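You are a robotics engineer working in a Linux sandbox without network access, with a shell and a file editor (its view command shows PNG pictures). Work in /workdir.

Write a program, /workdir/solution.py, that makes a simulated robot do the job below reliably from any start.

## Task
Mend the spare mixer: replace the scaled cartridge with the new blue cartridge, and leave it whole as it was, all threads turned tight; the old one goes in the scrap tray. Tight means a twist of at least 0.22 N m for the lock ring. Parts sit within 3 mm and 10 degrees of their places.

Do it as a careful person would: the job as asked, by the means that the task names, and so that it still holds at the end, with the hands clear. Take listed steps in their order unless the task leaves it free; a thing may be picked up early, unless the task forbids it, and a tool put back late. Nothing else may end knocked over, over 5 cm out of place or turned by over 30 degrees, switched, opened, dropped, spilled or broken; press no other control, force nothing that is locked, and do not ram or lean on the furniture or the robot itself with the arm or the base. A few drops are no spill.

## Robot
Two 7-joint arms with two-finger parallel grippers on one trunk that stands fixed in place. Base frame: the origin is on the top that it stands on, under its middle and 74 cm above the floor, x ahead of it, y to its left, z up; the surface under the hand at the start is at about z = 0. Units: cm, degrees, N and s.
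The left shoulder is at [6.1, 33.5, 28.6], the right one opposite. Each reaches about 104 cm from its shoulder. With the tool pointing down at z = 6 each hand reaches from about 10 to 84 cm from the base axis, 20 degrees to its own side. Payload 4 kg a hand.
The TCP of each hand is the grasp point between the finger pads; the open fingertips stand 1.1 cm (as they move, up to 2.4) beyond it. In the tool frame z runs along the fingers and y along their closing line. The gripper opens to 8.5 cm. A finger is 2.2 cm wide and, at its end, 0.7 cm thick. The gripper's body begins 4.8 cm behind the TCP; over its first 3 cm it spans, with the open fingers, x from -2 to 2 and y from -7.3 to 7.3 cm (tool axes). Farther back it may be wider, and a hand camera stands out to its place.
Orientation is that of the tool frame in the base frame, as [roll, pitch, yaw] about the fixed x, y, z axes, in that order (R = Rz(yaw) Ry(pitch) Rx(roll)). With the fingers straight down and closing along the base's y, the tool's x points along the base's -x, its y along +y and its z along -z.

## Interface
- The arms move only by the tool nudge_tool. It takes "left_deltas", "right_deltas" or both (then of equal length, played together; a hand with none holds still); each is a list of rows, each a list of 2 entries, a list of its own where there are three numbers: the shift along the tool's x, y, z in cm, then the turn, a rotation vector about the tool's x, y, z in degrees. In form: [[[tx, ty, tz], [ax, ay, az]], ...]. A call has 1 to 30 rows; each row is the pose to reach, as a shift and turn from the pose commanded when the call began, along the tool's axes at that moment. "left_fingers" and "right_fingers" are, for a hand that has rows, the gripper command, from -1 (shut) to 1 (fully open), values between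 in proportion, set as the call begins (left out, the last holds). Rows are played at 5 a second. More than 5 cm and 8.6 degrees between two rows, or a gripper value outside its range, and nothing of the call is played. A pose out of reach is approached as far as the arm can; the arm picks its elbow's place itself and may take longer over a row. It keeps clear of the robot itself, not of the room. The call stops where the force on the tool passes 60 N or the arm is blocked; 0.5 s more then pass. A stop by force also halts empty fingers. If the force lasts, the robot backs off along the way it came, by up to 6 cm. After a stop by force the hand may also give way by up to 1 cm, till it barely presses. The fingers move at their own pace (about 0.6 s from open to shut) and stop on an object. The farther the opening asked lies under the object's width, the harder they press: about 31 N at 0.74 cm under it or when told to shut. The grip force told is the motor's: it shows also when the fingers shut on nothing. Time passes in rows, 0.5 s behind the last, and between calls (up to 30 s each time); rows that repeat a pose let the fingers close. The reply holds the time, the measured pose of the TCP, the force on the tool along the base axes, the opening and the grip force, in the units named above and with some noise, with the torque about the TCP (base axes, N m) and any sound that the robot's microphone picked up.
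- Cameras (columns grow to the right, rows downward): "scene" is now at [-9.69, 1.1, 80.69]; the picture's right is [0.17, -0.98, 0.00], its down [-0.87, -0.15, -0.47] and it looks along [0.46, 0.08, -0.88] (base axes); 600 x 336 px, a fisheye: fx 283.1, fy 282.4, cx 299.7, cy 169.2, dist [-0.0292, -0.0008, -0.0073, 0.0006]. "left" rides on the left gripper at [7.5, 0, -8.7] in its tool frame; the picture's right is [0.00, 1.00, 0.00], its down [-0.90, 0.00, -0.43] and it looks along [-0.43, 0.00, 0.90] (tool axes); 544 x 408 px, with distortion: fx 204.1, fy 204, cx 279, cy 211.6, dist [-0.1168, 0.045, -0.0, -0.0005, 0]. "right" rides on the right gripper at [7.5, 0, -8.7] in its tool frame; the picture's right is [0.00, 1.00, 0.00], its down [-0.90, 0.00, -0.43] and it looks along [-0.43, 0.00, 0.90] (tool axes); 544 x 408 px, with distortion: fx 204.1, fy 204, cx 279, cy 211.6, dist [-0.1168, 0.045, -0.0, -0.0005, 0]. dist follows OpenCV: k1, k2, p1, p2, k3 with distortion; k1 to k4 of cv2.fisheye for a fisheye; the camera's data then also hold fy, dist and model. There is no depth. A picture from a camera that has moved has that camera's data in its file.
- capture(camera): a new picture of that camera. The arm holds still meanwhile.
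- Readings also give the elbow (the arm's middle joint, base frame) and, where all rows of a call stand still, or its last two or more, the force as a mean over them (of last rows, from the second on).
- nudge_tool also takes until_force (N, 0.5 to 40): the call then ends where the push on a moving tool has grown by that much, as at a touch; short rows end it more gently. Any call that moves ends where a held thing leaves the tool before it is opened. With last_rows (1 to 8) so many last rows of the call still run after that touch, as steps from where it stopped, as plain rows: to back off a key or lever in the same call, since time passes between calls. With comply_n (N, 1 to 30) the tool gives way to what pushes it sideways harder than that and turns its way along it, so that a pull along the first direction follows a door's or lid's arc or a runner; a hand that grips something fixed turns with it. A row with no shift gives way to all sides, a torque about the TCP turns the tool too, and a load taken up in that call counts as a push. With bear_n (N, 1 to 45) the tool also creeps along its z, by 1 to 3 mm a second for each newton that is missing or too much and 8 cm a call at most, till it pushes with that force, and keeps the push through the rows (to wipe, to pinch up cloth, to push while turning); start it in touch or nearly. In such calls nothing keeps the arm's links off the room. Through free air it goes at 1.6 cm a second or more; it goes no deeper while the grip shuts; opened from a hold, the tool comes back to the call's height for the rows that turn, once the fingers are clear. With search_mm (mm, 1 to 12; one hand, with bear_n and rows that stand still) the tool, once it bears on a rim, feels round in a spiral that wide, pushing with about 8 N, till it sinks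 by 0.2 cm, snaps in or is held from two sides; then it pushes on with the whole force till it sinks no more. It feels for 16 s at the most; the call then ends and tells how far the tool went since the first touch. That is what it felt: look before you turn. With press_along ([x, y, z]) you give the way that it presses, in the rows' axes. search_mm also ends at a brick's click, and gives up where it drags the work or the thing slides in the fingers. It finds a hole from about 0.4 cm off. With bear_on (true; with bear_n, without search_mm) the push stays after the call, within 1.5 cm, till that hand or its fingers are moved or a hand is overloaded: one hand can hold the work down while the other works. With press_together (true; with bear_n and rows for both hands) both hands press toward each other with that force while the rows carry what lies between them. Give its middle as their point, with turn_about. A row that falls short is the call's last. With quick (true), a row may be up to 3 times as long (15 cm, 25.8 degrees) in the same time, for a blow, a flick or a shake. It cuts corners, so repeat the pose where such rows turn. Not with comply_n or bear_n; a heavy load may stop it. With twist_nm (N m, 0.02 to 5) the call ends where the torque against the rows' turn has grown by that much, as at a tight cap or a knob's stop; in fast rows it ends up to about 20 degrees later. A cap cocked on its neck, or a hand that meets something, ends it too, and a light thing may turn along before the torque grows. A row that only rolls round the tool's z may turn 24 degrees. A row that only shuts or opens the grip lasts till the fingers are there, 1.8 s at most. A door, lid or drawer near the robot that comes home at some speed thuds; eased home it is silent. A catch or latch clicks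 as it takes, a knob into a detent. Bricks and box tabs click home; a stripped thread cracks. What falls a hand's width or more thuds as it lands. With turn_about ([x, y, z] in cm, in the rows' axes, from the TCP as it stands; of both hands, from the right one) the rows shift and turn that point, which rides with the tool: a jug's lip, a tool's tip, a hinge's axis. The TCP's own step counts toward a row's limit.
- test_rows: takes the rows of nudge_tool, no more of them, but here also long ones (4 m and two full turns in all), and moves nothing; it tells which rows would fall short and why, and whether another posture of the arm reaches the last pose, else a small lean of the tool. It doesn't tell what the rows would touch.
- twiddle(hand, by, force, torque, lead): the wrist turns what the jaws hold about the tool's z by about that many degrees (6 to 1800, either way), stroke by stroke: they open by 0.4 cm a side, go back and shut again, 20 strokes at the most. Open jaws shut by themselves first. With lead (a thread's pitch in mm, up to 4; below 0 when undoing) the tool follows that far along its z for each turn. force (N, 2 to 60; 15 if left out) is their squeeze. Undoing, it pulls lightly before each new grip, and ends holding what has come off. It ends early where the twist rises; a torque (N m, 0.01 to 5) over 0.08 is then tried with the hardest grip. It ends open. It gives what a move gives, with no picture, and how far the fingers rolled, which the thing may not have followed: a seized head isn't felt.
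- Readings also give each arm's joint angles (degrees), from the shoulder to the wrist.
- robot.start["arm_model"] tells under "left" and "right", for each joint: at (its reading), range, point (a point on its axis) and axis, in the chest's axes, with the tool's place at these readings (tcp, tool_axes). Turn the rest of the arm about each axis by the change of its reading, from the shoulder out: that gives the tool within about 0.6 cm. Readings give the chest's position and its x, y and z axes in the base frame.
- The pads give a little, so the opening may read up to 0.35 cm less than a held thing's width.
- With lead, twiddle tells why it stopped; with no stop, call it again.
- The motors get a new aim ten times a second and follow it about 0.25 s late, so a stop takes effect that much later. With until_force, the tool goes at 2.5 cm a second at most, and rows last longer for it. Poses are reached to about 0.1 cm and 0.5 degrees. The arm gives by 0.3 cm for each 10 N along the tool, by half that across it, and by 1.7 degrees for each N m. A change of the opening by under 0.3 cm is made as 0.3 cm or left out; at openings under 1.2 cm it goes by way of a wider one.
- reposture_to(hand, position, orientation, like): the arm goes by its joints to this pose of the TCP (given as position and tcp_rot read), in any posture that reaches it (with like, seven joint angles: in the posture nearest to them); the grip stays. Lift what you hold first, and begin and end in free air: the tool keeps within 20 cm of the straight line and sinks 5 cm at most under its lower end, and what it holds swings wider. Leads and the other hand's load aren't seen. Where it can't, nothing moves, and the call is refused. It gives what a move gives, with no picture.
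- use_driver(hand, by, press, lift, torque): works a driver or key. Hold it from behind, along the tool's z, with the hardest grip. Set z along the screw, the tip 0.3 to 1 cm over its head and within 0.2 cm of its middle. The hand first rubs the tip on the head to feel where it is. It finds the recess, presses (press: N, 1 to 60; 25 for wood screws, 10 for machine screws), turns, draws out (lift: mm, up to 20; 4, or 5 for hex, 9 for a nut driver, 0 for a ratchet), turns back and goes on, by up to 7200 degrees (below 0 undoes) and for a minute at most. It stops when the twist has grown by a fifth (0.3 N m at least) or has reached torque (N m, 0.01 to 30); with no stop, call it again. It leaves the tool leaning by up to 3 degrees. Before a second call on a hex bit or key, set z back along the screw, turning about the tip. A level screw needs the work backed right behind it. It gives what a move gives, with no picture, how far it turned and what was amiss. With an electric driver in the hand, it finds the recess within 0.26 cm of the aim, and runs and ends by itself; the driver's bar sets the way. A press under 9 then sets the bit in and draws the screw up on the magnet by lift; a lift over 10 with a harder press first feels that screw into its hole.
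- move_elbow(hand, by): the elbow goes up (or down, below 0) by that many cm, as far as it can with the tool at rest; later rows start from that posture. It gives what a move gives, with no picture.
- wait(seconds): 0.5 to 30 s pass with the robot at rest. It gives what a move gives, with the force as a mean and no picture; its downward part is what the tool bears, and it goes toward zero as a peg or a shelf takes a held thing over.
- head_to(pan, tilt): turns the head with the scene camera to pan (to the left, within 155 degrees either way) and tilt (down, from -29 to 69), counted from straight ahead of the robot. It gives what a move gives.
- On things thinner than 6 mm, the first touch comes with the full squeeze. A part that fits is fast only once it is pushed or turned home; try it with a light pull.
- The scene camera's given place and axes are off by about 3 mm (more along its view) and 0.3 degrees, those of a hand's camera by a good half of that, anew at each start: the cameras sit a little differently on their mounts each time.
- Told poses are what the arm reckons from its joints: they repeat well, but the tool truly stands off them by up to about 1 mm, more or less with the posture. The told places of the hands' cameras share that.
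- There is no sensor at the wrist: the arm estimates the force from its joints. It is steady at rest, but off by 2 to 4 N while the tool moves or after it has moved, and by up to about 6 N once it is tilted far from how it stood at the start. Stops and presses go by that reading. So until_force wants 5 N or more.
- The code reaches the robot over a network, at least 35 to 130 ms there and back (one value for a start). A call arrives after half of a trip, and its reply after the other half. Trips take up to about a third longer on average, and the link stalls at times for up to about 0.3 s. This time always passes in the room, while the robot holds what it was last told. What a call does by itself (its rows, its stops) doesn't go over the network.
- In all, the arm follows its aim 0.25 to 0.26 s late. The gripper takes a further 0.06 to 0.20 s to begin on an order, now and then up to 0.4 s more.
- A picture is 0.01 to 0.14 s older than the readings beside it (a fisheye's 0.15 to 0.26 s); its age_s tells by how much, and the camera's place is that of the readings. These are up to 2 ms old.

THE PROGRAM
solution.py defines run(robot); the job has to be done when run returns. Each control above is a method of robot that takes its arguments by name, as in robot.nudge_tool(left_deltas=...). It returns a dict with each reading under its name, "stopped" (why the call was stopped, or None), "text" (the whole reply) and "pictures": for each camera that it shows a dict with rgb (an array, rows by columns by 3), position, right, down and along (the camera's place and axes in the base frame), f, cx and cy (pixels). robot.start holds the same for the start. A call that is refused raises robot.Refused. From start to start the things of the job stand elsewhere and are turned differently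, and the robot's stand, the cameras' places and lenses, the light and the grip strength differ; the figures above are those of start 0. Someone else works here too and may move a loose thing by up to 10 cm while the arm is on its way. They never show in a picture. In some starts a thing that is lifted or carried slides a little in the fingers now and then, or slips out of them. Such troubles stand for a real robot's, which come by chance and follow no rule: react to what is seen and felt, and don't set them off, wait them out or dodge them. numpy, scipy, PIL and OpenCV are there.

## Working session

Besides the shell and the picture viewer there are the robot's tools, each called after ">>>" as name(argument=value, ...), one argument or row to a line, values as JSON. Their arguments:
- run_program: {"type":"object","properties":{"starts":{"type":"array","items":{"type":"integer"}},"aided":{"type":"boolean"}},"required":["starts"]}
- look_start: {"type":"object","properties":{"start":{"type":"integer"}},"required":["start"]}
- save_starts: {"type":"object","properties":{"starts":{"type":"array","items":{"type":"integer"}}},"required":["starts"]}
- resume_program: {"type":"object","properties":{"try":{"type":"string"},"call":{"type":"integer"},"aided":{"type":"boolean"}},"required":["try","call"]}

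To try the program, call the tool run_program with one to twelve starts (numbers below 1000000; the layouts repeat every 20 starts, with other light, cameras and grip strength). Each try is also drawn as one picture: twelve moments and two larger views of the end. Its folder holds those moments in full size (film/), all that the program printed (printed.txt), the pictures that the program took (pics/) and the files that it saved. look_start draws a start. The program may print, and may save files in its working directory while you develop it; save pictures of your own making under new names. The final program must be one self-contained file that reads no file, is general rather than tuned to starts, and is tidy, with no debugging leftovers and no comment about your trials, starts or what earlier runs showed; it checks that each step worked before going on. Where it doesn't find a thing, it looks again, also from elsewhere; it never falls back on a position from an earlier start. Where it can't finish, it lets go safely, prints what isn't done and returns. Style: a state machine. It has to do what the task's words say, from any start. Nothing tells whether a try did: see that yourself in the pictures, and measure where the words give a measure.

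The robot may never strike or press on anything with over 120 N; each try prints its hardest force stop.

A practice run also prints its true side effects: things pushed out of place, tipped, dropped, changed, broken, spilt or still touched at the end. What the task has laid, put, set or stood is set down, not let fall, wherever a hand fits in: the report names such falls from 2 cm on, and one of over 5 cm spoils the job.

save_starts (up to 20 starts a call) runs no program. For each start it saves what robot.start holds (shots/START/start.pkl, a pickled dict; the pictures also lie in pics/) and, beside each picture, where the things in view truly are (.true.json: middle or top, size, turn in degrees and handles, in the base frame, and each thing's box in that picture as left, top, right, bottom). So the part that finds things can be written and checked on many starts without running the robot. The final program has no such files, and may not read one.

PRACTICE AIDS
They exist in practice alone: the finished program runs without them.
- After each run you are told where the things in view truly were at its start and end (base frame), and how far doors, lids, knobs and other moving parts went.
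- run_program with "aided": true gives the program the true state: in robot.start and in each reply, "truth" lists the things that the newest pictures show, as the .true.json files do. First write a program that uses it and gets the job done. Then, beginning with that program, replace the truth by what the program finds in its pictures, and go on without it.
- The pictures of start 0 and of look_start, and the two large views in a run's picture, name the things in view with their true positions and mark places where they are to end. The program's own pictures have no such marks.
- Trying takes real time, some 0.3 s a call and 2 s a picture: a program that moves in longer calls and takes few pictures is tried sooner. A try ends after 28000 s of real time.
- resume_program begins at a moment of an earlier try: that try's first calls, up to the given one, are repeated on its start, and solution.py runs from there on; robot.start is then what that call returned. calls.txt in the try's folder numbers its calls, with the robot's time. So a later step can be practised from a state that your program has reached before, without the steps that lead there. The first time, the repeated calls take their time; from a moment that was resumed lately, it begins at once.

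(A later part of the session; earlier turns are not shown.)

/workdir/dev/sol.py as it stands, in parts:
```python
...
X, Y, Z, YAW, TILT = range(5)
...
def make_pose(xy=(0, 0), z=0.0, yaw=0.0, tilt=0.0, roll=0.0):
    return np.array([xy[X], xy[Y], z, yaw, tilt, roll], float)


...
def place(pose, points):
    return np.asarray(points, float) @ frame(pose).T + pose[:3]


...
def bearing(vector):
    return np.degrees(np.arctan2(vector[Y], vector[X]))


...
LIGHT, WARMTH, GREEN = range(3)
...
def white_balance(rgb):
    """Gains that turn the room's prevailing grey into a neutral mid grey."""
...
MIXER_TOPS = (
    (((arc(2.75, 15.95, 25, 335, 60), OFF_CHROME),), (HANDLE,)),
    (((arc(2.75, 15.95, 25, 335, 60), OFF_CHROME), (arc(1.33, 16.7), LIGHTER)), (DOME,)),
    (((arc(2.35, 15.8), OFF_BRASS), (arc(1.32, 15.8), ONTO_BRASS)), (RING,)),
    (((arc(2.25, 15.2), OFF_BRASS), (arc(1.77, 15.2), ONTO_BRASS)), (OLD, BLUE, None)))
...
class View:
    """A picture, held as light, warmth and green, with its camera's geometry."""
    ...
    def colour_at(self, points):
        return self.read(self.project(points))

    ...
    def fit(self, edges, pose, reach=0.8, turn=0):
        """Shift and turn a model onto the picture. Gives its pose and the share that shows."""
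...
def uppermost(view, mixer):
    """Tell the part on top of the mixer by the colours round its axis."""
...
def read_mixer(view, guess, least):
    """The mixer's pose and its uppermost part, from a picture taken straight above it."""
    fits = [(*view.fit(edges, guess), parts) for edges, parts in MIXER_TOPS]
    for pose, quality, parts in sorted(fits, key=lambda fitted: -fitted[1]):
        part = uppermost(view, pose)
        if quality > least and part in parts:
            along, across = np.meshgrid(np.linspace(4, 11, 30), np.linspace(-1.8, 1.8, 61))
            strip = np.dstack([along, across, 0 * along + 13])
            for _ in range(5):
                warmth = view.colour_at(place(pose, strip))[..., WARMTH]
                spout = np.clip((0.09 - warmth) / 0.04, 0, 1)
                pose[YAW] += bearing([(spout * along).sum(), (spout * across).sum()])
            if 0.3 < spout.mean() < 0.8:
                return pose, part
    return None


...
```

>>> run_program(
  starts=[3340,3341,3342,3343,3344,3345,3346,3347,3348,3349,3350,3351],
)

```text
start 3340: the program ran to its end; ended at 595 s after 347 calls; force stops 0; side effects: none; picture: runs/074_start3340/film.png
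truly, at the start (base frame, cm): blue cartridge middle [33.1, 24.2, 4.4], turned 158.0 degrees; dome cover middle [30.1, -1.5, 15.3], turned -90.0 degrees; mixer handle middle [30.1, 1.9, 18.5], turned -90.0 degrees; mixer scrap top [34.6, -19.5, 1.4], turned -90.0 degrees; mixer leaflet middle [54.4, -22.8, 13.3], turned -90.0 degrees; scrap tray middle [34.6, -19.5, 2.3], turned -90.0 degrees; spare mixer middle [30.1, 3.4, 8.1], turned -90.0 degrees; mixer parts board middle [28.6, 1.0, 0.5], turned -90.0 degrees
truly, at the end (base frame, cm): dome cover middle [30.1, -1.6, 15.3], turned -92.0 degrees; mixer handle middle [30.1, 1.8, 18.5], turned -90.0 degrees; scaled cartridge middle [34.7, -19.8, 4.8], turned -90.0 degrees; mixer scrap top [34.6, -19.6, 1.4], turned -90.0 degrees; spare mixer middle [30.1, 3.3, 8.1], turned -90.0 degrees; mixer parts board middle [28.6, 1.0, 0.5], turned -90.0 degrees; mixer leaflet middle [54.4, -22.8, 13.3], turned -90.0 degrees; scrap tray middle [34.6, -19.6, 2.3], turned -90.0 degrees
put_on: the handle has slipped
The mixer is mended.

start 3341: the program ran to its end; ended at 666 s after 401 calls; force stops 0; side effects: none; picture: runs/074_start3341/film.png
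truly, at the start (base frame, cm): blue cartridge middle [34.6, 26.5, 4.4], turned -15.0 degrees; dome cover middle [35.1, -1.5, 15.3], turned -90.0 degrees; mixer handle middle [35.1, 1.9, 18.5], turned -90.0 degrees; mixer scrap top [39.6, -19.5, 1.4], turned -90.0 degrees; mixer leaflet middle [62.1, -22.8, 13.3], turned -93.0 degrees; scrap tray middle [39.6, -19.5, 2.3], turned -90.0 degrees; spare mixer middle [35.1, 3.4, 8.1], turned -90.0 degrees; mixer parts board middle [33.6, 1.0, 0.5], turned -90.0 degrees; tidy tray middle [56.6, -14.0, 78.2], turned -90.0 degrees; tidy parts board middle [59.1, -14.0, 78.7], turned -90.0 degrees; sponge cradle middle [53.1, -34.0, 79.1], turned -95.0 degrees
truly, at the end (base frame, cm): dome cover middle [35.0, -1.6, 15.3], turned -91.0 degrees; mixer handle middle [35.1, 1.8, 18.5], turned -91.0 degrees; scaled cartridge middle [39.7, -19.8, 4.8], turned -90.0 degrees; mixer scrap top [39.6, -19.5, 1.4], turned -90.0 degrees; spare mixer middle [35.0, 3.3, 8.1], turned -91.0 degrees; mixer parts board middle [33.6, 1.0, 0.5], turned -90.0 degrees; scrap tray middle [39.6, -19.5, 2.3], turned -90.0 degrees; mixer leaflet middle [62.1, -22.8, 13.3], turned -93.0 degrees
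The mixer is mended.

start 3342: the program ran to its end; ended at 532 s after 306 calls; force stops 0; side effects: none; picture: runs/074_start3342/film.png
truly, at the start (base frame, cm): blue cartridge middle [33.8, 27.4, 4.4], turned 116.0 degrees; dome cover middle [35.1, 3.5, 15.3], turned -90.0 degrees; mixer handle middle [35.1, 6.9, 18.5], turned -90.0 degrees; mixer scrap top [39.6, -14.5, 1.4], turned -90.0 degrees; spare mixer middle [35.1, 8.4, 8.1], turned -90.0 degrees; tidy tray middle [56.6, -9.0, 78.2], turned -90.0 degrees; scrap tray middle [39.6, -14.5, 2.3], turned -90.0 degrees; tidy parts board middle [59.1, -9.0, 78.7], turned -90.0 degrees; mixer parts board middle [33.6, 6.0, 0.5], turned -90.0 degrees
truly, at the end (base frame, cm): dome cover middle [35.1, 3.5, 15.3], turned -90.0 degrees; mixer handle middle [35.0, 6.9, 18.5], turned -89.0 degrees; scaled cartridge middle [39.7, -14.6, 4.8], turned -90.0 degrees; mixer scrap top [39.6, -14.5, 1.4], turned -90.0 degrees; spare mixer middle [35.0, 8.4, 8.1], turned -90.0 degrees; mixer parts board middle [33.6, 6.0, 0.5], turned -90.0 degrees; mixer leaflet middle [62.1, -25.8, 13.3], turned -88.0 degrees; scrap tray middle [39.6, -14.5, 2.3], turned -90.0 degrees
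The mixer is mended.

start 3343: the program ran to its end; ended at 522 s after 308 calls; force stops 0; side effects: none; picture: runs/074_start3343/film.png
truly, at the start (base frame, cm): blue cartridge middle [34.8, 23.9, 4.4], turned 114.0 degrees; dome cover middle [35.1, -1.5, 15.3], turned -90.0 degrees; mixer handle middle [35.1, 1.9, 18.5], turned -90.0 degrees; mixer scrap top [39.6, -19.5, 1.4], turned -90.0 degrees; spare mixer middle [35.1, 3.4, 8.1], turned -90.0 degrees; mixer parts board middle [33.6, 1.0, 0.5], turned -90.0 degrees; tidy tray middle [56.6, -14.0, 78.2], turned -90.0 degrees; tidy parts board middle [59.1, -14.0, 78.7], turned -90.0 degrees; sponge cradle middle [53.1, -34.0, 79.1], turned -95.0 degrees; scrap tray middle [39.6, -19.5, 2.3], turned -90.0 degrees; mixer leaflet middle [61.1, -18.0, 13.3], turned -90.0 degrees
truly, at the end (base frame, cm): dome cover middle [35.1, -1.5, 15.3], turned -90.0 degrees; mixer handle middle [35.1, 1.9, 18.5], turned -91.0 degrees; scaled cartridge middle [39.6, -19.7, 4.8], turned -90.0 degrees; mixer scrap top [39.6, -19.5, 1.4], turned -90.0 degrees; spare mixer middle [35.1, 3.4, 8.1], turned -90.0 degrees; mixer parts board middle [33.6, 1.0, 0.5], turned -90.0 degrees; scrap tray middle [39.6, -19.5, 2.3], turned -90.0 degrees; mixer leaflet middle [61.1, -18.0, 13.3], turned -90.0 degrees
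The mixer is mended.

start 3344: the program ran to its end; ended at 632 s after 396 calls; force stops 0; side effects: none; picture: runs/074_start3344/film.png
truly, at the start (base frame, cm): blue cartridge middle [28.3, 18.4, 4.4], turned 142.0 degrees; dome cover middle [30.1, -6.5, 15.3], turned -90.0 degrees; mixer handle middle [30.1, -3.1, 18.5], turned -90.0 degrees; mixer scrap top [34.6, -24.5, 1.4], turned -90.0 degrees; mixer leaflet middle [56.2, -25.6, 13.3], turned -95.0 degrees; scrap tray middle [34.6, -24.5, 2.3], turned -90.0 degrees; spare mixer middle [30.1, -1.6, 8.1], turned -90.0 degrees; mixer parts board middle [28.6, -4.0, 0.5], turned -90.0 degrees; tidy parts board middle [54.1, -19.0, 78.7], turned -90.0 degrees
truly, at the end (base frame, cm): dome cover middle [30.1, -6.5, 15.3], turned -97.0 degrees; mixer handle middle [30.1, -3.1, 18.5], turned -90.0 degrees; scaled cartridge middle [34.7, -24.6, 4.8], turned -90.0 degrees; mixer scrap top [34.6, -24.5, 1.4], turned -90.0 degrees; spare mixer middle [30.1, -1.6, 8.1], turned -90.0 degrees; mixer parts board middle [28.6, -4.0, 0.5], turned -90.0 degrees; scrap tray middle [34.6, -24.5, 2.3], turned -90.0 degrees; mixer leaflet middle [56.2, -25.6, 13.3], turned -95.0 degrees
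put_on: the lock ring has slipped
put_on: the handle has slipped
The mixer is mended.

start 3345: the program ran to its end; ended at 521 s after 303 calls; force stops 0; side effects: none; picture: runs/074_start3345/film.png
truly, at the start (base frame, cm): blue cartridge middle [36.4, 20.8, 4.4], turned -119.0 degrees; dome cover middle [35.1, -6.5, 15.3], turned -90.0 degrees; mixer handle middle [35.1, -3.1, 18.5], turned -90.0 degrees; mixer scrap top [39.6, -24.5, 1.4], turned -90.0 degrees; spare mixer middle [35.1, -1.6, 8.1], turned -90.0 degrees; mixer leaflet middle [61.1, -27.2, 13.3], turned -95.0 degrees; mixer parts board middle [33.6, -4.0, 0.5], turned -90.0 degrees; scrap tray middle [39.6, -24.5, 2.3], turned -90.0 degrees; tidy parts board middle [59.1, -19.0, 78.7], turned -90.0 degrees; tidy tray middle [56.6, -19.0, 78.2], turned -90.0 degrees
truly, at the end (base frame, cm): dome cover middle [35.1, -6.5, 15.3], turned -90.0 degrees; mixer handle middle [35.2, -3.1, 18.5], turned -91.0 degrees; scaled cartridge middle [39.7, -24.7, 4.8], turned -90.0 degrees; mixer scrap top [39.6, -24.5, 1.4], turned -90.0 degrees; spare mixer middle [35.1, -1.7, 8.1], turned -90.0 degrees; mixer parts board middle [33.6, -4.0, 0.5], turned -90.0 degrees; scrap tray middle [39.6, -24.5, 2.3], turned -90.0 degrees; mixer leaflet middle [61.1, -27.2, 13.3], turned -95.0 degrees
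The mixer is mended.

start 3346: the program ran to its end; ended at 545 s after 310 calls; force stops 0; side effects: none; picture: runs/074_start3346/film.png
truly, at the start (base frame, cm): blue cartridge middle [28.0, 23.4, 4.4], turned 165.0 degrees; dome cover middle [30.1, -1.5, 15.3], turned -90.0 degrees; mixer handle middle [30.1, 1.9, 18.5], turned -90.0 degrees; mixer scrap top [34.6, -19.5, 1.4], turned -90.0 degrees; scrap tray middle [34.6, -19.5, 2.3], turned -90.0 degrees; spare mixer middle [30.1, 3.4, 8.1], turned -90.0 degrees; tidy tray middle [51.6, -14.0, 78.2], turned -90.0 degrees; tidy parts board middle [54.1, -14.0, 78.7], turned -90.0 degrees; mixer leaflet middle [55.7, -32.7, 13.3], turned -87.0 degrees; sponge cradle middle [48.1, -34.0, 79.1], turned -95.0 degrees; square flask middle [49.6, 6.0, 83.0], turned -84.0 degrees; mixer parts board middle [28.6, 1.0, 0.5], turned -90.0 degrees
truly, at the end (base frame, cm): dome cover middle [30.0, -1.5, 15.3], turned -90.0 degrees; mixer handle middle [30.0, 1.9, 18.5], turned -89.0 degrees; scaled cartridge middle [34.6, -19.6, 4.8], turned -90.0 degrees; mixer scrap top [34.6, -19.5, 1.4], turned -90.0 degrees; spare mixer middle [30.0, 3.4, 8.1], turned -90.0 degrees; mixer parts board middle [28.5, 1.1, 0.5], turned -90.0 degrees; mixer leaflet middle [55.7, -32.7, 13.3], turned -87.0 degrees; scrap tray middle [34.6, -19.5, 2.3], turned -90.0 degrees
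The mixer is mended.

start 3347: the program ran to its end; ended at 512 s after 299 calls; force stops 0; side effects: none; picture: runs/074_start3347/film.png
truly, at the start (base frame, cm): blue cartridge middle [34.6, 20.3, 4.4], turned 50.0 degrees; dome cover middle [35.1, -6.5, 15.3], turned -90.0 degrees; mixer handle middle [35.1, -3.1, 18.5], turned -90.0 degrees; mixer scrap top [39.6, -24.5, 1.4], turned -90.0 degrees; spare mixer middle [35.1, -1.6, 8.1], turned -90.0 degrees; tidy tray middle [56.6, -19.0, 78.2], turned -90.0 degrees; tidy parts board middle [59.1, -19.0, 78.7], turned -90.0 degrees; mixer parts board middle [33.6, -4.0, 0.5], turned -90.0 degrees; scrap tray middle [39.6, -24.5, 2.3], turned -90.0 degrees; sponge cradle middle [53.1, -39.0, 79.1], turned -95.0 degrees; square flask middle [54.6, 1.0, 83.0], turned -84.0 degrees
truly, at the end (base frame, cm): dome cover middle [35.0, -6.5, 15.3], turned -89.0 degrees; mixer handle middle [35.1, -3.1, 18.5], turned -91.0 degrees; scaled cartridge middle [39.6, -24.6, 4.8], turned -90.0 degrees; mixer scrap top [39.6, -24.5, 1.4], turned -90.0 degrees; spare mixer middle [35.0, -1.7, 8.1], turned -90.0 degrees; mixer parts board middle [33.6, -4.0, 0.5], turned -90.0 degrees; mixer leaflet middle [59.8, -28.9, 13.3], turned -89.0 degrees; scrap tray middle [39.6, -24.5, 2.3], turned -90.0 degrees
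The mixer is mended.

start 3348: the program ran to its end; ended at 512 s after 295 calls; force stops 0; side effects: none; picture: runs/074_start3348/film.png
truly, at the start (base frame, cm): blue cartridge middle [27.1, 34.0, 4.4], turned 2.0 degrees; dome cover middle [30.1, 8.5, 15.3], turned -90.0 degrees; mixer handle middle [30.1, 11.9, 18.5], turned -90.0 degrees; mixer scrap top [34.6, -9.5, 1.4], turned -90.0 degrees; mixer leaflet middle [54.9, -13.5, 13.3], turned -90.0 degrees; scrap tray middle [34.6, -9.5, 2.3], turned -90.0 degrees; spare mixer middle [30.1, 13.4, 8.1], turned -90.0 degrees; mixer parts board middle [28.6, 11.0, 0.5], turned -90.0 degrees
truly, at the end (base frame, cm): dome cover middle [30.1, 8.5, 15.3], turned -91.0 degrees; mixer handle middle [30.2, 11.9, 18.5], turned -92.0 degrees; scaled cartridge middle [34.7, -9.9, 4.8], turned -91.0 degrees; mixer scrap top [34.6, -9.5, 1.4], turned -90.0 degrees; spare mixer middle [30.1, 13.3, 8.1], turned -90.0 degrees; mixer parts board middle [28.6, 11.0, 0.5], turned -90.0 degrees; mixer leaflet middle [54.9, -13.5, 13.3], turned -90.0 degrees; scrap tray middle [34.6, -9.5, 2.3], turned -90.0 degrees
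The mixer is mended.

start 3349: the program ran to its end; ended at 517 s after 296 calls; force stops 0; side effects: none; picture: runs/074_start3349/film.png
truly, at the start (base frame, cm): blue cartridge middle [26.0, 17.7, 4.4], turned 86.0 degrees; dome cover middle [30.1, -6.5, 15.3], turned -90.0 degrees; mixer handle middle [30.1, -3.1, 18.5], turned -90.0 degrees; mixer scrap top [34.6, -24.5, 1.4], turned -90.0 degrees; spare mixer middle [30.1, -1.6, 8.1], turned -90.0 degrees; scrap tray middle [34.6, -24.5, 2.3], turned -90.0 degrees; mixer parts board middle [28.6, -4.0, 0.5], turned -90.0 degrees; mixer leaflet middle [55.0, -25.1, 13.3], turned -87.0 degrees; tidy parts board middle [54.1, -19.0, 78.7], turned -90.0 degrees
truly, at the end (base frame, cm): dome cover middle [30.1, -6.6, 15.3], turned -90.0 degrees; mixer handle middle [30.1, -3.2, 18.5], turned -91.0 degrees; scaled cartridge middle [34.5, -24.8, 4.8], turned -90.0 degrees; mixer scrap top [34.6, -24.5, 1.4], turned -90.0 degrees; spare mixer middle [30.1, -1.7, 8.1], turned -90.0 degrees; mixer parts board middle [28.6, -4.0, 0.5], turned -90.0 degrees; scrap tray middle [34.6, -24.5, 2.3], turned -90.0 degrees; mixer leaflet middle [55.0, -25.1, 13.3], turned -87.0 degrees
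The mixer is mended.

start 3350: the program ran to its end; ended at 525 s after 301 calls; force stops 0; side effects: none; picture: runs/074_start3350/film.png
truly, at the start (base frame, cm): blue cartridge middle [30.0, 28.0, 4.4], turned -21.0 degrees; dome cover middle [30.1, 3.5, 15.3], turned -90.0 degrees; mixer handle middle [30.1, 6.9, 18.5], turned -90.0 degrees; mixer scrap top [34.6, -14.5, 1.4], turned -90.0 degrees; mixer leaflet middle [56.1, -14.1, 13.3], turned -96.0 degrees; spare mixer middle [30.1, 8.4, 8.1], turned -90.0 degrees; scrap tray middle [34.6, -14.5, 2.3], turned -90.0 degrees; mixer parts board middle [28.6, 6.0, 0.5], turned -90.0 degrees; tidy parts board middle [54.1, -9.0, 78.7], turned -90.0 degrees; tidy tray middle [51.6, -9.0, 78.2], turned -90.0 degrees
truly, at the end (base frame, cm): dome cover middle [30.1, 3.5, 15.3], turned -90.0 degrees; mixer handle middle [30.2, 6.9, 18.5], turned -91.0 degrees; scaled cartridge middle [34.8, -14.7, 4.8], turned -90.0 degrees; mixer scrap top [34.6, -14.5, 1.4], turned -90.0 degrees; spare mixer middle [30.1, 8.3, 8.1], turned -90.0 degrees; mixer parts board middle [28.6, 6.0, 0.5], turned -90.0 degrees; scrap tray middle [34.6, -14.5, 2.3], turned -90.0 degrees; mixer leaflet middle [56.1, -14.1, 13.3], turned -96.0 degrees
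The mixer is mended.

start 3351: the program ran to its end; ended at 511 s after 299 calls; force stops 0; side effects: none; picture: runs/074_start3351/film.png
truly, at the start (base frame, cm): blue cartridge middle [33.0, 21.6, 4.4], turned 98.0 degrees; dome cover middle [35.1, -1.5, 15.3], turned -90.0 degrees; mixer handle middle [35.1, 1.9, 18.5], turned -90.0 degrees; mixer scrap top [39.6, -19.5, 1.4], turned -90.0 degrees; spare mixer middle [35.1, 3.4, 8.1], turned -90.0 degrees; tidy tray middle [56.6, -14.0, 78.2], turned -90.0 degrees; scrap tray middle [39.6, -19.5, 2.3], turned -90.0 degrees; tidy parts board middle [59.1, -14.0, 78.7], turned -90.0 degrees; mixer leaflet middle [61.1, -23.2, 13.3], turned -95.0 degrees; mixer parts board middle [33.6, 1.0, 0.5], turned -90.0 degrees; square flask middle [54.6, 6.0, 83.0], turned -84.0 degrees
truly, at the end (base frame, cm): dome cover middle [35.1, -1.5, 15.3], turned -90.0 degrees; mixer handle middle [35.2, 1.9, 18.5], turned -91.0 degrees; scaled cartridge middle [39.7, -19.6, 4.8], turned -91.0 degrees; mixer scrap top [39.6, -19.5, 1.4], turned -90.0 degrees; spare mixer middle [35.2, 3.4, 8.1], turned -91.0 degrees; mixer parts board middle [33.6, 1.0, 0.5], turned -90.0 degrees; scrap tray middle [39.6, -19.5, 2.3], turned -90.0 degrees; mixer leaflet middle [61.1, -23.2, 13.3], turned -95.0 degrees
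The mixer is mended.
```

View /workdir/runs/074_start3341/film.png

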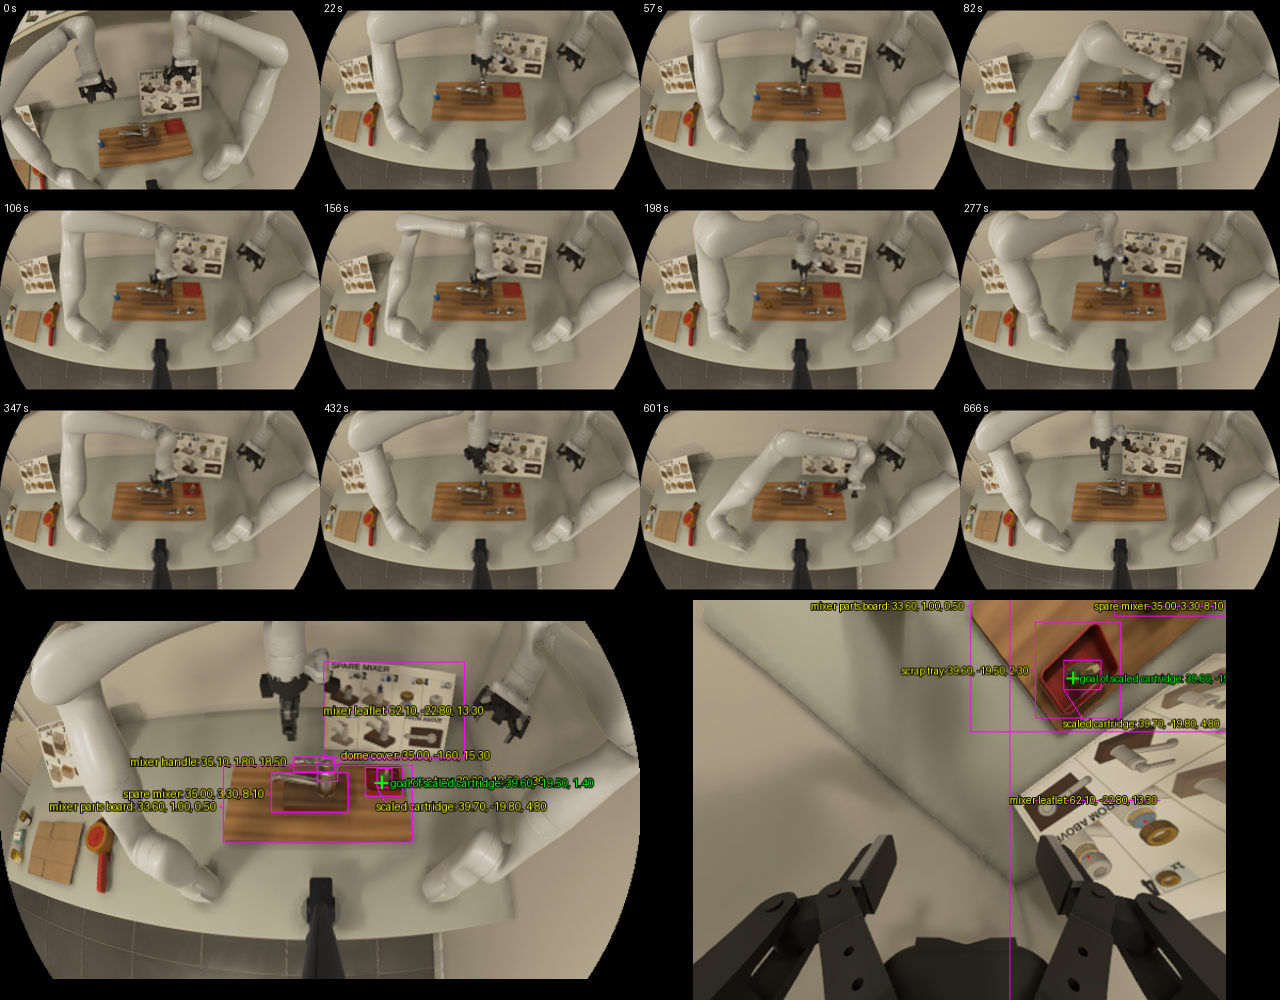

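View /workdir/runs/074_start3344/film.png

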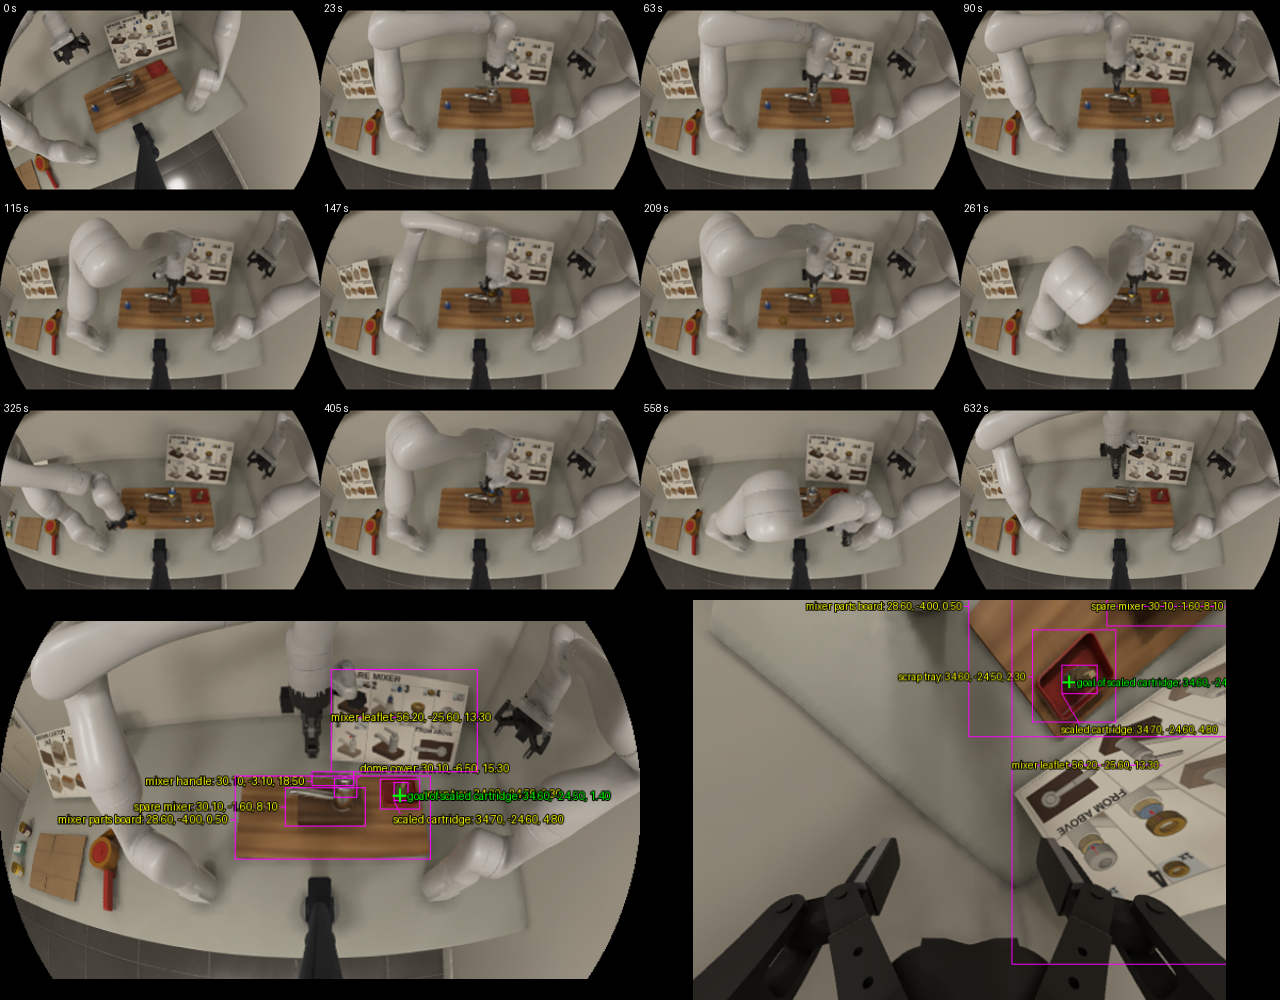

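```bash
cd /workdir; awk '{printf "%s:%s:%s ", $1,$2,substr($4,1,4)} END{print ""}' runs/074_start3341/calls.txt | fold -w 220; ls runs/074_start3341/pics | grep png | tr '\n' ' '
```

```text
1:1.2:head 2:1.3:capt 3:2.8:move 4:5.4:nudg 5:5.5:test 6:8.1:nudg 7:8.2:capt 8:8.7:test 9:10.5:nudg 10:10.6:capt 11:10.7:test 12:16.5:nudg 13:16.6:capt 14:16.8:test 15:20.4:nudg 16:20.5:capt 17:22.1:nudg 18:23.1:nudg 19:
26.4:nudg 20:27.6:nudg 21:28.6:nudg 22:30.0:nudg 23:32.8:nudg 24:33.8:nudg 25:35.4:nudg 26:36.6:nudg 27:36.8:test 28:41.0:nudg 29:46.2:nudg 30:47.4:nudg 31:49.0:nudg 32:50.2:nudg 33:50.3:test 34:51.2:nudg 35:54.0:nudg 36
:54.1:capt 37:55.8:nudg 38:56.8:nudg 39:60.7:nudg 40:61.9:nudg 41:62.9:nudg 42:64.3:nudg 43:66.9:nudg 44:67.9:nudg 45:68.9:nudg 46:70.5:nudg 47:71.9:nudg 48:72.2:test 49:77.1:nudg 50:82.4:nudg 51:83.6:nudg 52:85.2:nudg 5
3:86.4:nudg 54:86.5:test 55:87.4:nudg 56:90.6:nudg 57:90.7:capt 58:92.3:nudg 59:93.3:nudg 60:97.8:nudg 61:99.0:nudg 62:100.2:nudg 63:103.4:nudg 64:106.0:nudg 65:107.5:nudg 66:108.7:nudg 67:114.0:nudg 68:115.6:nudg 69:119
.9:nudg 70:120.9:nudg 71:122.2:nudg 72:126.8:nudg 73:128.2:nudg 74:132.2:nudg 75:133.7:nudg 76:137.9:nudg 77:139.3:nudg 78:143.2:nudg 79:144.2:nudg 80:145.8:nudg 81:150.3:nudg 82:151.7:nudg 83:155.7:nudg 84:157.1:nudg 85
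:161.4:nudg 86:163.6:nudg 87:165.1:nudg 88:165.7:test 89:170.9:nudg 90:175.9:nudg 91:177.0:nudg 92:178.6:nudg 93:179.8:nudg 94:179.9:test 95:180.9:nudg 96:187.3:nudg 97:187.4:capt 98:187.5:test 99:189.9:nudg 100:190.0:ca
pt 101:192.3:nudg 102:193.2:nudg 103:197.9:nudg 104:199.2:nudg 105:200.4:nudg 106:201.8:nudg 107:204.4:nudg 108:205.4:nudg 109:206.4:nudg 110:207.4:nudg 111:209.0:nudg 112:210.6:nudg 113:210.7:test 114:215.0:nudg 115:220
.3:nudg 116:221.6:nudg 117:223.2:nudg 118:224.4:nudg 119:224.5:test 120:227.5:nudg 121:227.6:capt 122:227.7:test 123:230.1:nudg 124:230.2:capt 125:230.4:test 126:232.8:nudg 127:232.8:capt 128:233.0:test 129:236.2:nudg 13
0:236.2:capt 131:236.4:test 132:237.8:nudg 133:237.9:capt 134:238.0:test 135:241.2:nudg 136:241.3:capt 137:241.4:test 138:244.6:nudg 139:244.7:capt 140:245.0:test 141:246.6:nudg 142:246.7:capt 143:246.8:test 144:248.4:nu
dg 145:248.5:capt 146:251.3:nudg 147:252.3:nudg 148:253.3:nudg 149:254.3:nudg 150:254.4:capt 151:256.0:nudg 152:261.8:nudg 153:262.8:nudg 154:263.9:nudg 155:264.9:nudg 156:269.8:nudg 157:271.0:nudg 158:272.6:nudg 159:273
.8:nudg 160:273.9:test 161:277.5:nudg 162:277.6:capt 163:279.2:nudg 164:280.2:nudg 165:285.0:nudg 166:286.2:nudg 167:288.8:nudg 168:290.0:nudg 169:290.0:test 170:291.6:nudg 171:291.7:capt 172:291.9:test 173:294.9:nudg 17
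4:294.9:capt 175:295.2:test 176:298.8:nudg 177:298.9:capt 178:301.6:nudg 179:301.7:capt 180:303.3:nudg 181:309.2:nudg 182:310.2:nudg 183:311.2:nudg 184:312.2:nudg 185:316.1:nudg 186:317.3:nudg 187:318.9:nudg 188:320.1:nu
dg 189:320.2:test 190:323.8:nudg 191:323.9:capt 192:329.3:nudg 193:332.1:nudg 194:333.0:nudg 195:334.0:nudg 196:335.0:nudg 197:336.6:nudg 198:338.1:nudg 199:339.8:nudg 200:341.0:nudg 201:347.0:nudg 202:349.0:nudg 203:353
.1:nudg 204:354.0:nudg 205:355.0:nudg 206:356.0:nudg 207:357.6:nudg 208:365.2:nudg 209:367.0:nudg 210:371.3:nudg 211:372.3:nudg 212:373.3:nudg 213:374.2:nudg 214:375.8:nudg 215:381.4:nudg 216:383.4:nudg 217:387.8:nudg 21
8:389.4:nudg 219:394.8:nudg 220:396.8:nudg 221:401.1:nudg 222:402.1:nudg 223:403.1:nudg 224:404.1:nudg 225:405.4:nudg 226:409.1:nudg 227:410.3:nudg 228:411.3:nudg 229:412.9:nudg 230:414.2:nudg 231:415.4:nudg 232:416.8:nu
dg 233:417.8:nudg 234:422.4:nudg 235:423.6:nudg 236:424.8:nudg 237:426.6:nudg 238:428.4:move 239:431.6:repo 240:431.6:test 241:433.8:nudg 242:433.9:capt 243:434.1:test 244:436.9:nudg 245:436.9:capt 246:437.2:test 247:439
.2:nudg 248:439.2:capt 249:442.1:nudg 250:442.1:capt 251:444.0:nudg 252:449.0:nudg 253:450.0:nudg 254:451.0:nudg 255:452.0:nudg 256:455.5:nudg 257:456.7:nudg 258:458.3:nudg 259:459.5:nudg 260:459.6:test 261:461.8:nudg 26
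2:461.9:capt 263:463.6:nudg 264:464.6:nudg 265:468.4:nudg 266:469.7:nudg 267:472.3:nudg 268:473.3:nudg 269:473.4:test 270:475.0:nudg 271:475.1:capt 272:475.2:test 273:478.0:nudg 274:478.1:capt 275:478.3:test 276:479.3:nu
dg 277:482.3:nudg 278:482.4:capt 279:485.4:nudg 280:486.4:nudg 281:486.5:capt 282:488.1:nudg 283:492.4:nudg 284:493.3:nudg 285:494.3:nudg 286:495.3:nudg 287:498.8:nudg 288:499.9:nudg 289:501.3:nudg 290:502.5:nudg 291:502
.6:test 292:504.2:nudg 293:504.4:capt 294:504.7:test 295:506.1:nudg 296:506.2:capt 297:506.3:test 298:508.1:nudg 299:508.2:capt 300:508.3:test 301:511.9:nudg 302:512.0:capt 303:512.1:test 304:515.7:nudg 305:515.8:capt 30
6:516.0:test 307:522.6:nudg 308:524.6:nudg 309:524.7:capt 310:529.8:test 311:534.2:nudg 312:537.2:nudg 313:538.6:nudg 314:541.6:nudg 315:541.7:test 316:545.8:nudg 317:551.0:nudg 318:552.2:nudg 319:553.8:nudg 320:555.0:nu
dg 321:555.1:test 322:556.1:nudg 323:559.2:nudg 324:559.3:capt 325:561.2:nudg 326:562.9:move 327:564.9:repo 328:565.0:test 329:569.4:nudg 330:569.5:capt 331:569.8:test 332:574.4:nudg 333:574.4:capt 334:574.5:test 335:575
.5:nudg 336:577.4:nudg 337:577.4:capt 338:577.6:test 339:582.4:nudg 340:582.5:capt 341:582.6:test 342:583.6:nudg 343:587.2:nudg 344:587.3:capt 345:587.4:test 346:588.4:nudg 347:595.0:nudg 348:597.0:nudg 349:597.1:capt 35
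0:601.5:test 351:602.5:nudg 352:605.3:nudg 353:605.3:capt 354:605.5:test 355:605.6:test 356:606.6:nudg 357:609.4:nudg 358:609.5:capt 359:609.6:test 360:612.4:nudg 361:612.5:capt 362:612.7:test 363:613.7:nudg 364:616.1:nu
dg 365:616.2:capt 366:619.2:nudg 367:620.2:nudg 368:621.2:nudg 369:622.1:nudg 370:622.2:capt 371:623.8:nudg 372:628.6:nudg 373:629.6:nudg 374:630.6:nudg 375:631.6:nudg 376:633.7:nudg 377:634.9:nudg 378:636.1:nudg 379:637
.1:nudg 380:638.1:nudg 381:641.5:nudg 382:642.7:nudg 383:644.3:nudg 384:645.5:nudg 385:645.6:test 386:647.2:nudg 387:647.4:capt 388:649.1:nudg 389:650.1:nudg 390:653.3:nudg 391:654.6:nudg 392:657.2:nudg 393:658.1:nudg 39
4:658.2:test 395:659.9:nudg 396:660.0:capt 397:661.6:nudg 398:662.8:nudg 399:664.1:nudg 400:665.2:nudg 401:666.4:nudg 
000_left.png 000_right.png 000_scene.png 002_scene.png 008_left.png 011_left.png 015_left.png 018_left.png 044_left.png 071_left.png 123_left.png 126_left.png 150_left.png 153_left.png 157_left.png 160_left.png 163_left.png 166_left.png 169_left.png 173_left.png 176_left.png 181_left.png 195_left.png 204_left.png 208_left.png 211_left.png 213_left.png 226_left.png 283_left.png 286_left.png 289_left.png 291_left.png 304_left.png 313_left.png 316_left.png 321_left.png 324_left.png 336_left.png 339_left.png 343_left.png 346_left.png 349_left.png 353_left.png 369_left.png 376_left.png 379_left.png 383_left.png 386_left.png 390_left.png 395_left.png 400_left.png 405_left.png 408_left.png 412_left.png 417_left.png 435_left.png 444_left.png 
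```

```bash
cd /workdir; python3 - <<'E'
import cv2,glob,numpy as np
d='/workdir/runs/074_start3341/pics/'
ns=[324,336,339,343,346,349,353,369,376,379,383,386]
ims=[cv2.imread(d+f'{n:03d}_left.png')[:300] for n in ns]
for im,n in zip(ims,ns): cv2.putText(im,str(n),(5,20),0,0.6,(0,0,255),2)
cv2.imwrite('/workdir/dev/tmp_a.png',np.vstack([np.hstack(ims[i:i+3]) for i in range(0,12,3)]))
ns=[304,313,316,321,324,336]
E
```

```text
(no output)
```

View /workdir/dev/tmp_a.png

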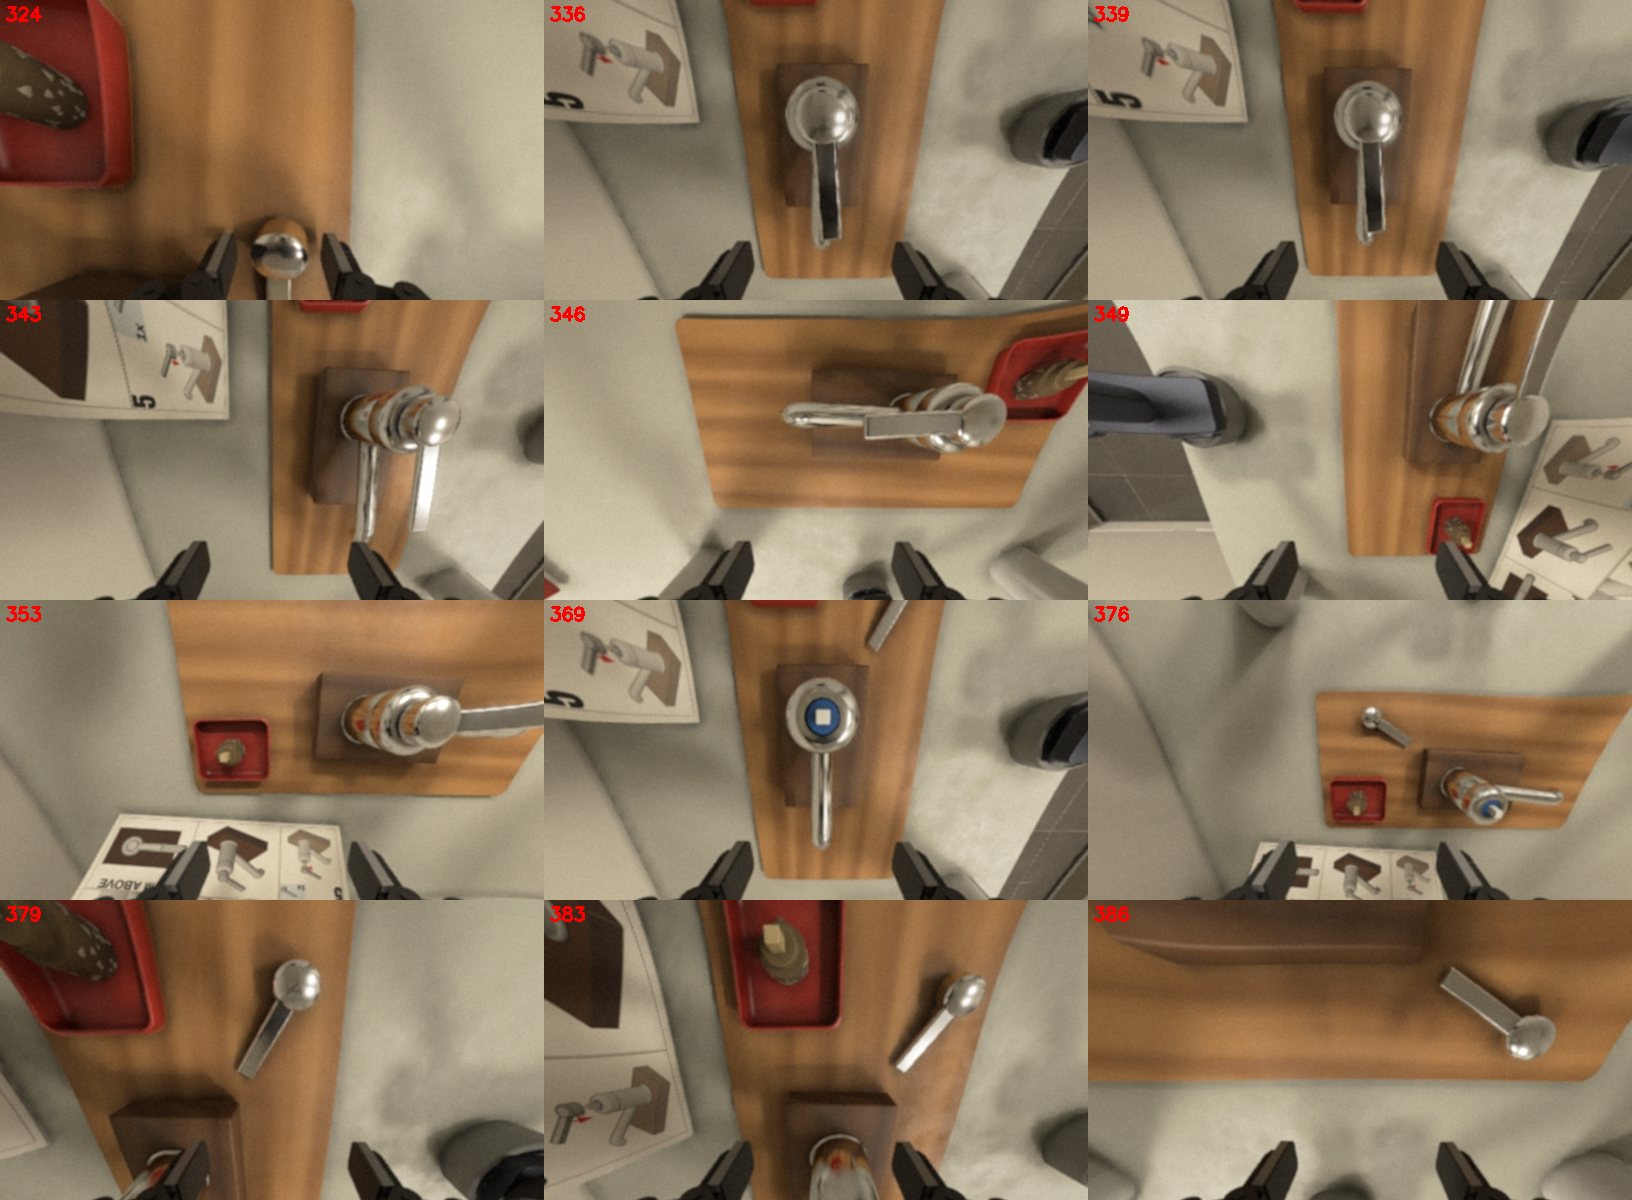

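```bash
cd /workdir; cat runs/074_start3341/pics/336_left.json; cat > dev/rm1.py <<'E'
import json,cv2,numpy as np,sys,glob
sys.path.insert(0,'/workdir/dev')
from sol import *
def load(f):
    p=json.load(open(f.replace('.png','.json'))); p['rgb']=cv2.imread(f)[...,::-1].copy(); p.setdefault('model','pinhole'); return p
d='/workdir/runs/074_start3341/pics/'
gain=white_balance(load(d+'008_left.png')['rgb'])
for n in (11,15,18,44,304,313,336,339,435,444):
    v=View(load(d+f'{n:03d}_left.png'),gain)
    g=make_pose((35.05,-1.55),0,90)
    out=[]
    for edges,parts in MIXER_TOPS:
        pose,q=v.fit(edges,g); u=uppermost(v,pose); out.append(f"{q:.2f} {u and u.name[:4]} {np.round(pose[:2]-g[:2],2)}")
    print(n,out)
E
python3 dev/rm1.py
```

```text
{"position": [34.89, -1.69, 32.51], "right": [-1.0, 0.007, -0.0007], "down": [0.0061, 0.9013, 0.4332], "along": [0.0036, 0.4332, -0.9013], "f": 204.1, "cx": 279.0, "cy": 211.6, "fy": 204.0, "dist": [-0.1168, 0.045, -0.0, -0.0005, 0], "model": "radial", "age_s": 0.141}11 ['0.80 hand [0.02 0.06]', '0.41 hand [0.02 0.06]', '0.00 hand [-0.8 -0.3]', '0.06 hand [ 0.8 -0.8]']
15 ['0.92 hand [0.06 0.04]', '0.46 hand [0.06 0.04]', '0.00 hand [-0.21  0.45]', '0.00 hand [0.29 0.33]']
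18 ['0.88 hand [0.04 0.06]', '0.44 hand [0.04 0.06]', '0.00 hand [-0.5  -0.29]', '0.01 hand [-0.85 -0.63]']
44 ['0.92 dome [0.06 0.1 ]', '0.93 dome [0.04 0.09]', '0.06 hand [-0.81  0.69]', '0.06 dome [-0.7   0.58]']
304 ['0.93 dome [-0.09 -0.04]', '0.92 dome [-0.1  -0.05]', '0.49 dome [-0.12 -0.07]', '0.06 dome [-0.58  0.19]']
313 ['0.87 dome [-0.06 -0.06]', '0.86 dome [-0.09 -0.08]', '0.46 dome [-0.1 -0.1]', '0.10 dome [-0.53  0.1 ]']
336 ['0.85 hand [-0.03 -0.07]', '0.42 hand [-0.04 -0.07]', '0.00 hand [-0.58 -0.52]', '0.08 hand [0.83 0.7 ]']
339 ['0.87 hand [-0.05 -0.04]', '0.43 hand [-0.05 -0.04]', '0.00 hand [-0.58  0.17]', '0.08 hand [0.84 0.71]']
435 ['0.85 hand [-0.06 -0.04]', '0.42 hand [-0.06 -0.04]', '0.00 hand [-0.57  0.24]', '0.06 hand [ 0.74 -0.86]']
444 ['0.88 hand [-0.1  -0.06]', '0.44 hand [-0.1  -0.06]', '0.00 hand [-0.57 -0.54]', '0.07 hand [ 0.8 -0.8]']
```

```bash
cd /workdir; cat > dev/rm2.py <<'E'
import json,cv2,numpy as np,sys,glob
sys.path.insert(0,'/workdir/dev')
from sol import *
def load(f):
    p=json.load(open(f.replace('.png','.json'))); p['rgb']=cv2.imread(f)[...,::-1].copy(); return p
d='/workdir/runs/074_start3341/pics/'
gain=white_balance(load(d+'008_left.png')['rgb'])
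for n in (11,15,18,44,304,313,336,339,435,444):
    v=View(load(d+f'{n:03d}_left.png'),gain)
    g=make_pose((35.05,-1.55),0,90)
    pose,q=v.fit(MIXER_TOPS[0][0],g)
    along, across = np.meshgrid(np.linspace(4, 11, 30), np.linspace(-1.8, 1.8, 61))
    strip = np.dstack([along, across, 0 * along + 13])
    for _ in range(5):
        warmth = v.colour_at(place(pose, strip))[..., WARMTH]
        spout = np.clip((0.09 - warmth) / 0.04, 0, 1)
        pose[YAW] += bearing([(spout * along).sum(), (spout * across).sum()])
    print(n,np.round(pose[:4],2),round(q,2),'spout',round(spout.mean(),3), read_mixer(v,g,0.62) is not None, np.round(v.position,2))
E
python3 dev/rm2.py
```

```text
11 [35.07 -1.49  0.   90.23] 0.8 spout 0.674 True [35.13 -1.58 32.5 ]
15 [35.11 -1.51  0.   89.52] 0.92 spout 0.654 True [35.07 -1.51 32.59]
18 [35.09 -1.49  0.   90.38] 0.88 spout 0.688 True [35.12 -1.6  32.51]
44 [35.11 -1.45  0.   89.3 ] 0.92 spout 0.533 True [35.12 -1.45 32.46]
304 [34.96 -1.59  0.   89.19] 0.93 spout 0.554 True [34.9  -1.62 32.49]
313 [34.99 -1.61  0.   89.25] 0.87 spout 0.557 True [34.94 -1.64 32.5 ]
336 [35.02 -1.62  0.   92.53] 0.85 spout 0.803 False [34.89 -1.69 32.51]
339 [35.   -1.59  0.   93.08] 0.87 spout 0.839 False [35.12 -1.6  33.74]
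435 [34.99 -1.59  0.   89.56] 0.85 spout 0.673 True [34.93 -1.63 32.53]
444 [34.95 -1.61  0.   88.8 ] 0.88 spout 0.67 True [35.02 -1.56 32.61]
```

```bash
cd /workdir; sed -i 's/if 0.3 < spout.mean() < 0.8:/if 0.3 < spout.mean() < 0.9:/' dev/sol.py; diff dev/sol.py dev/sol_v11.py; cp dev/sol.py dev/sol_v12.py; cp dev/sol.py solution.py
for d in runs/07[124]_*; do echo -n "$(basename $d | cut -c10-):$(wc -l < $d/calls.txt):$(grep -c . $d/printed.txt) "; done; echo
```

```text
574c574
<             if 0.3 < spout.mean() < 0.9:
---
>             if 0.3 < spout.mean() < 0.8:
3316:311:1 3317:405:3 3318:346:2 3319:296:1 3320:290:1 3321:304:1 3322:287:1 3323:291:1 3324:384:3 3325:337:2 3326:297:1 3327:347:2 3328:302:1 3329:296:1 3330:304:1 3331:301:1 3332:291:1 3333:308:1 3334:300:1 3335:287:1 3336:304:1 3337:296:1 3338:361:2 3339:294:1 3340:347:2 3341:401:1 3342:306:1 3343:308:1 3344:396:3 3345:303:1 3346:310:1 3347:299:1 3348:295:1 3349:296:1 3350:301:1 3351:299:1 
```

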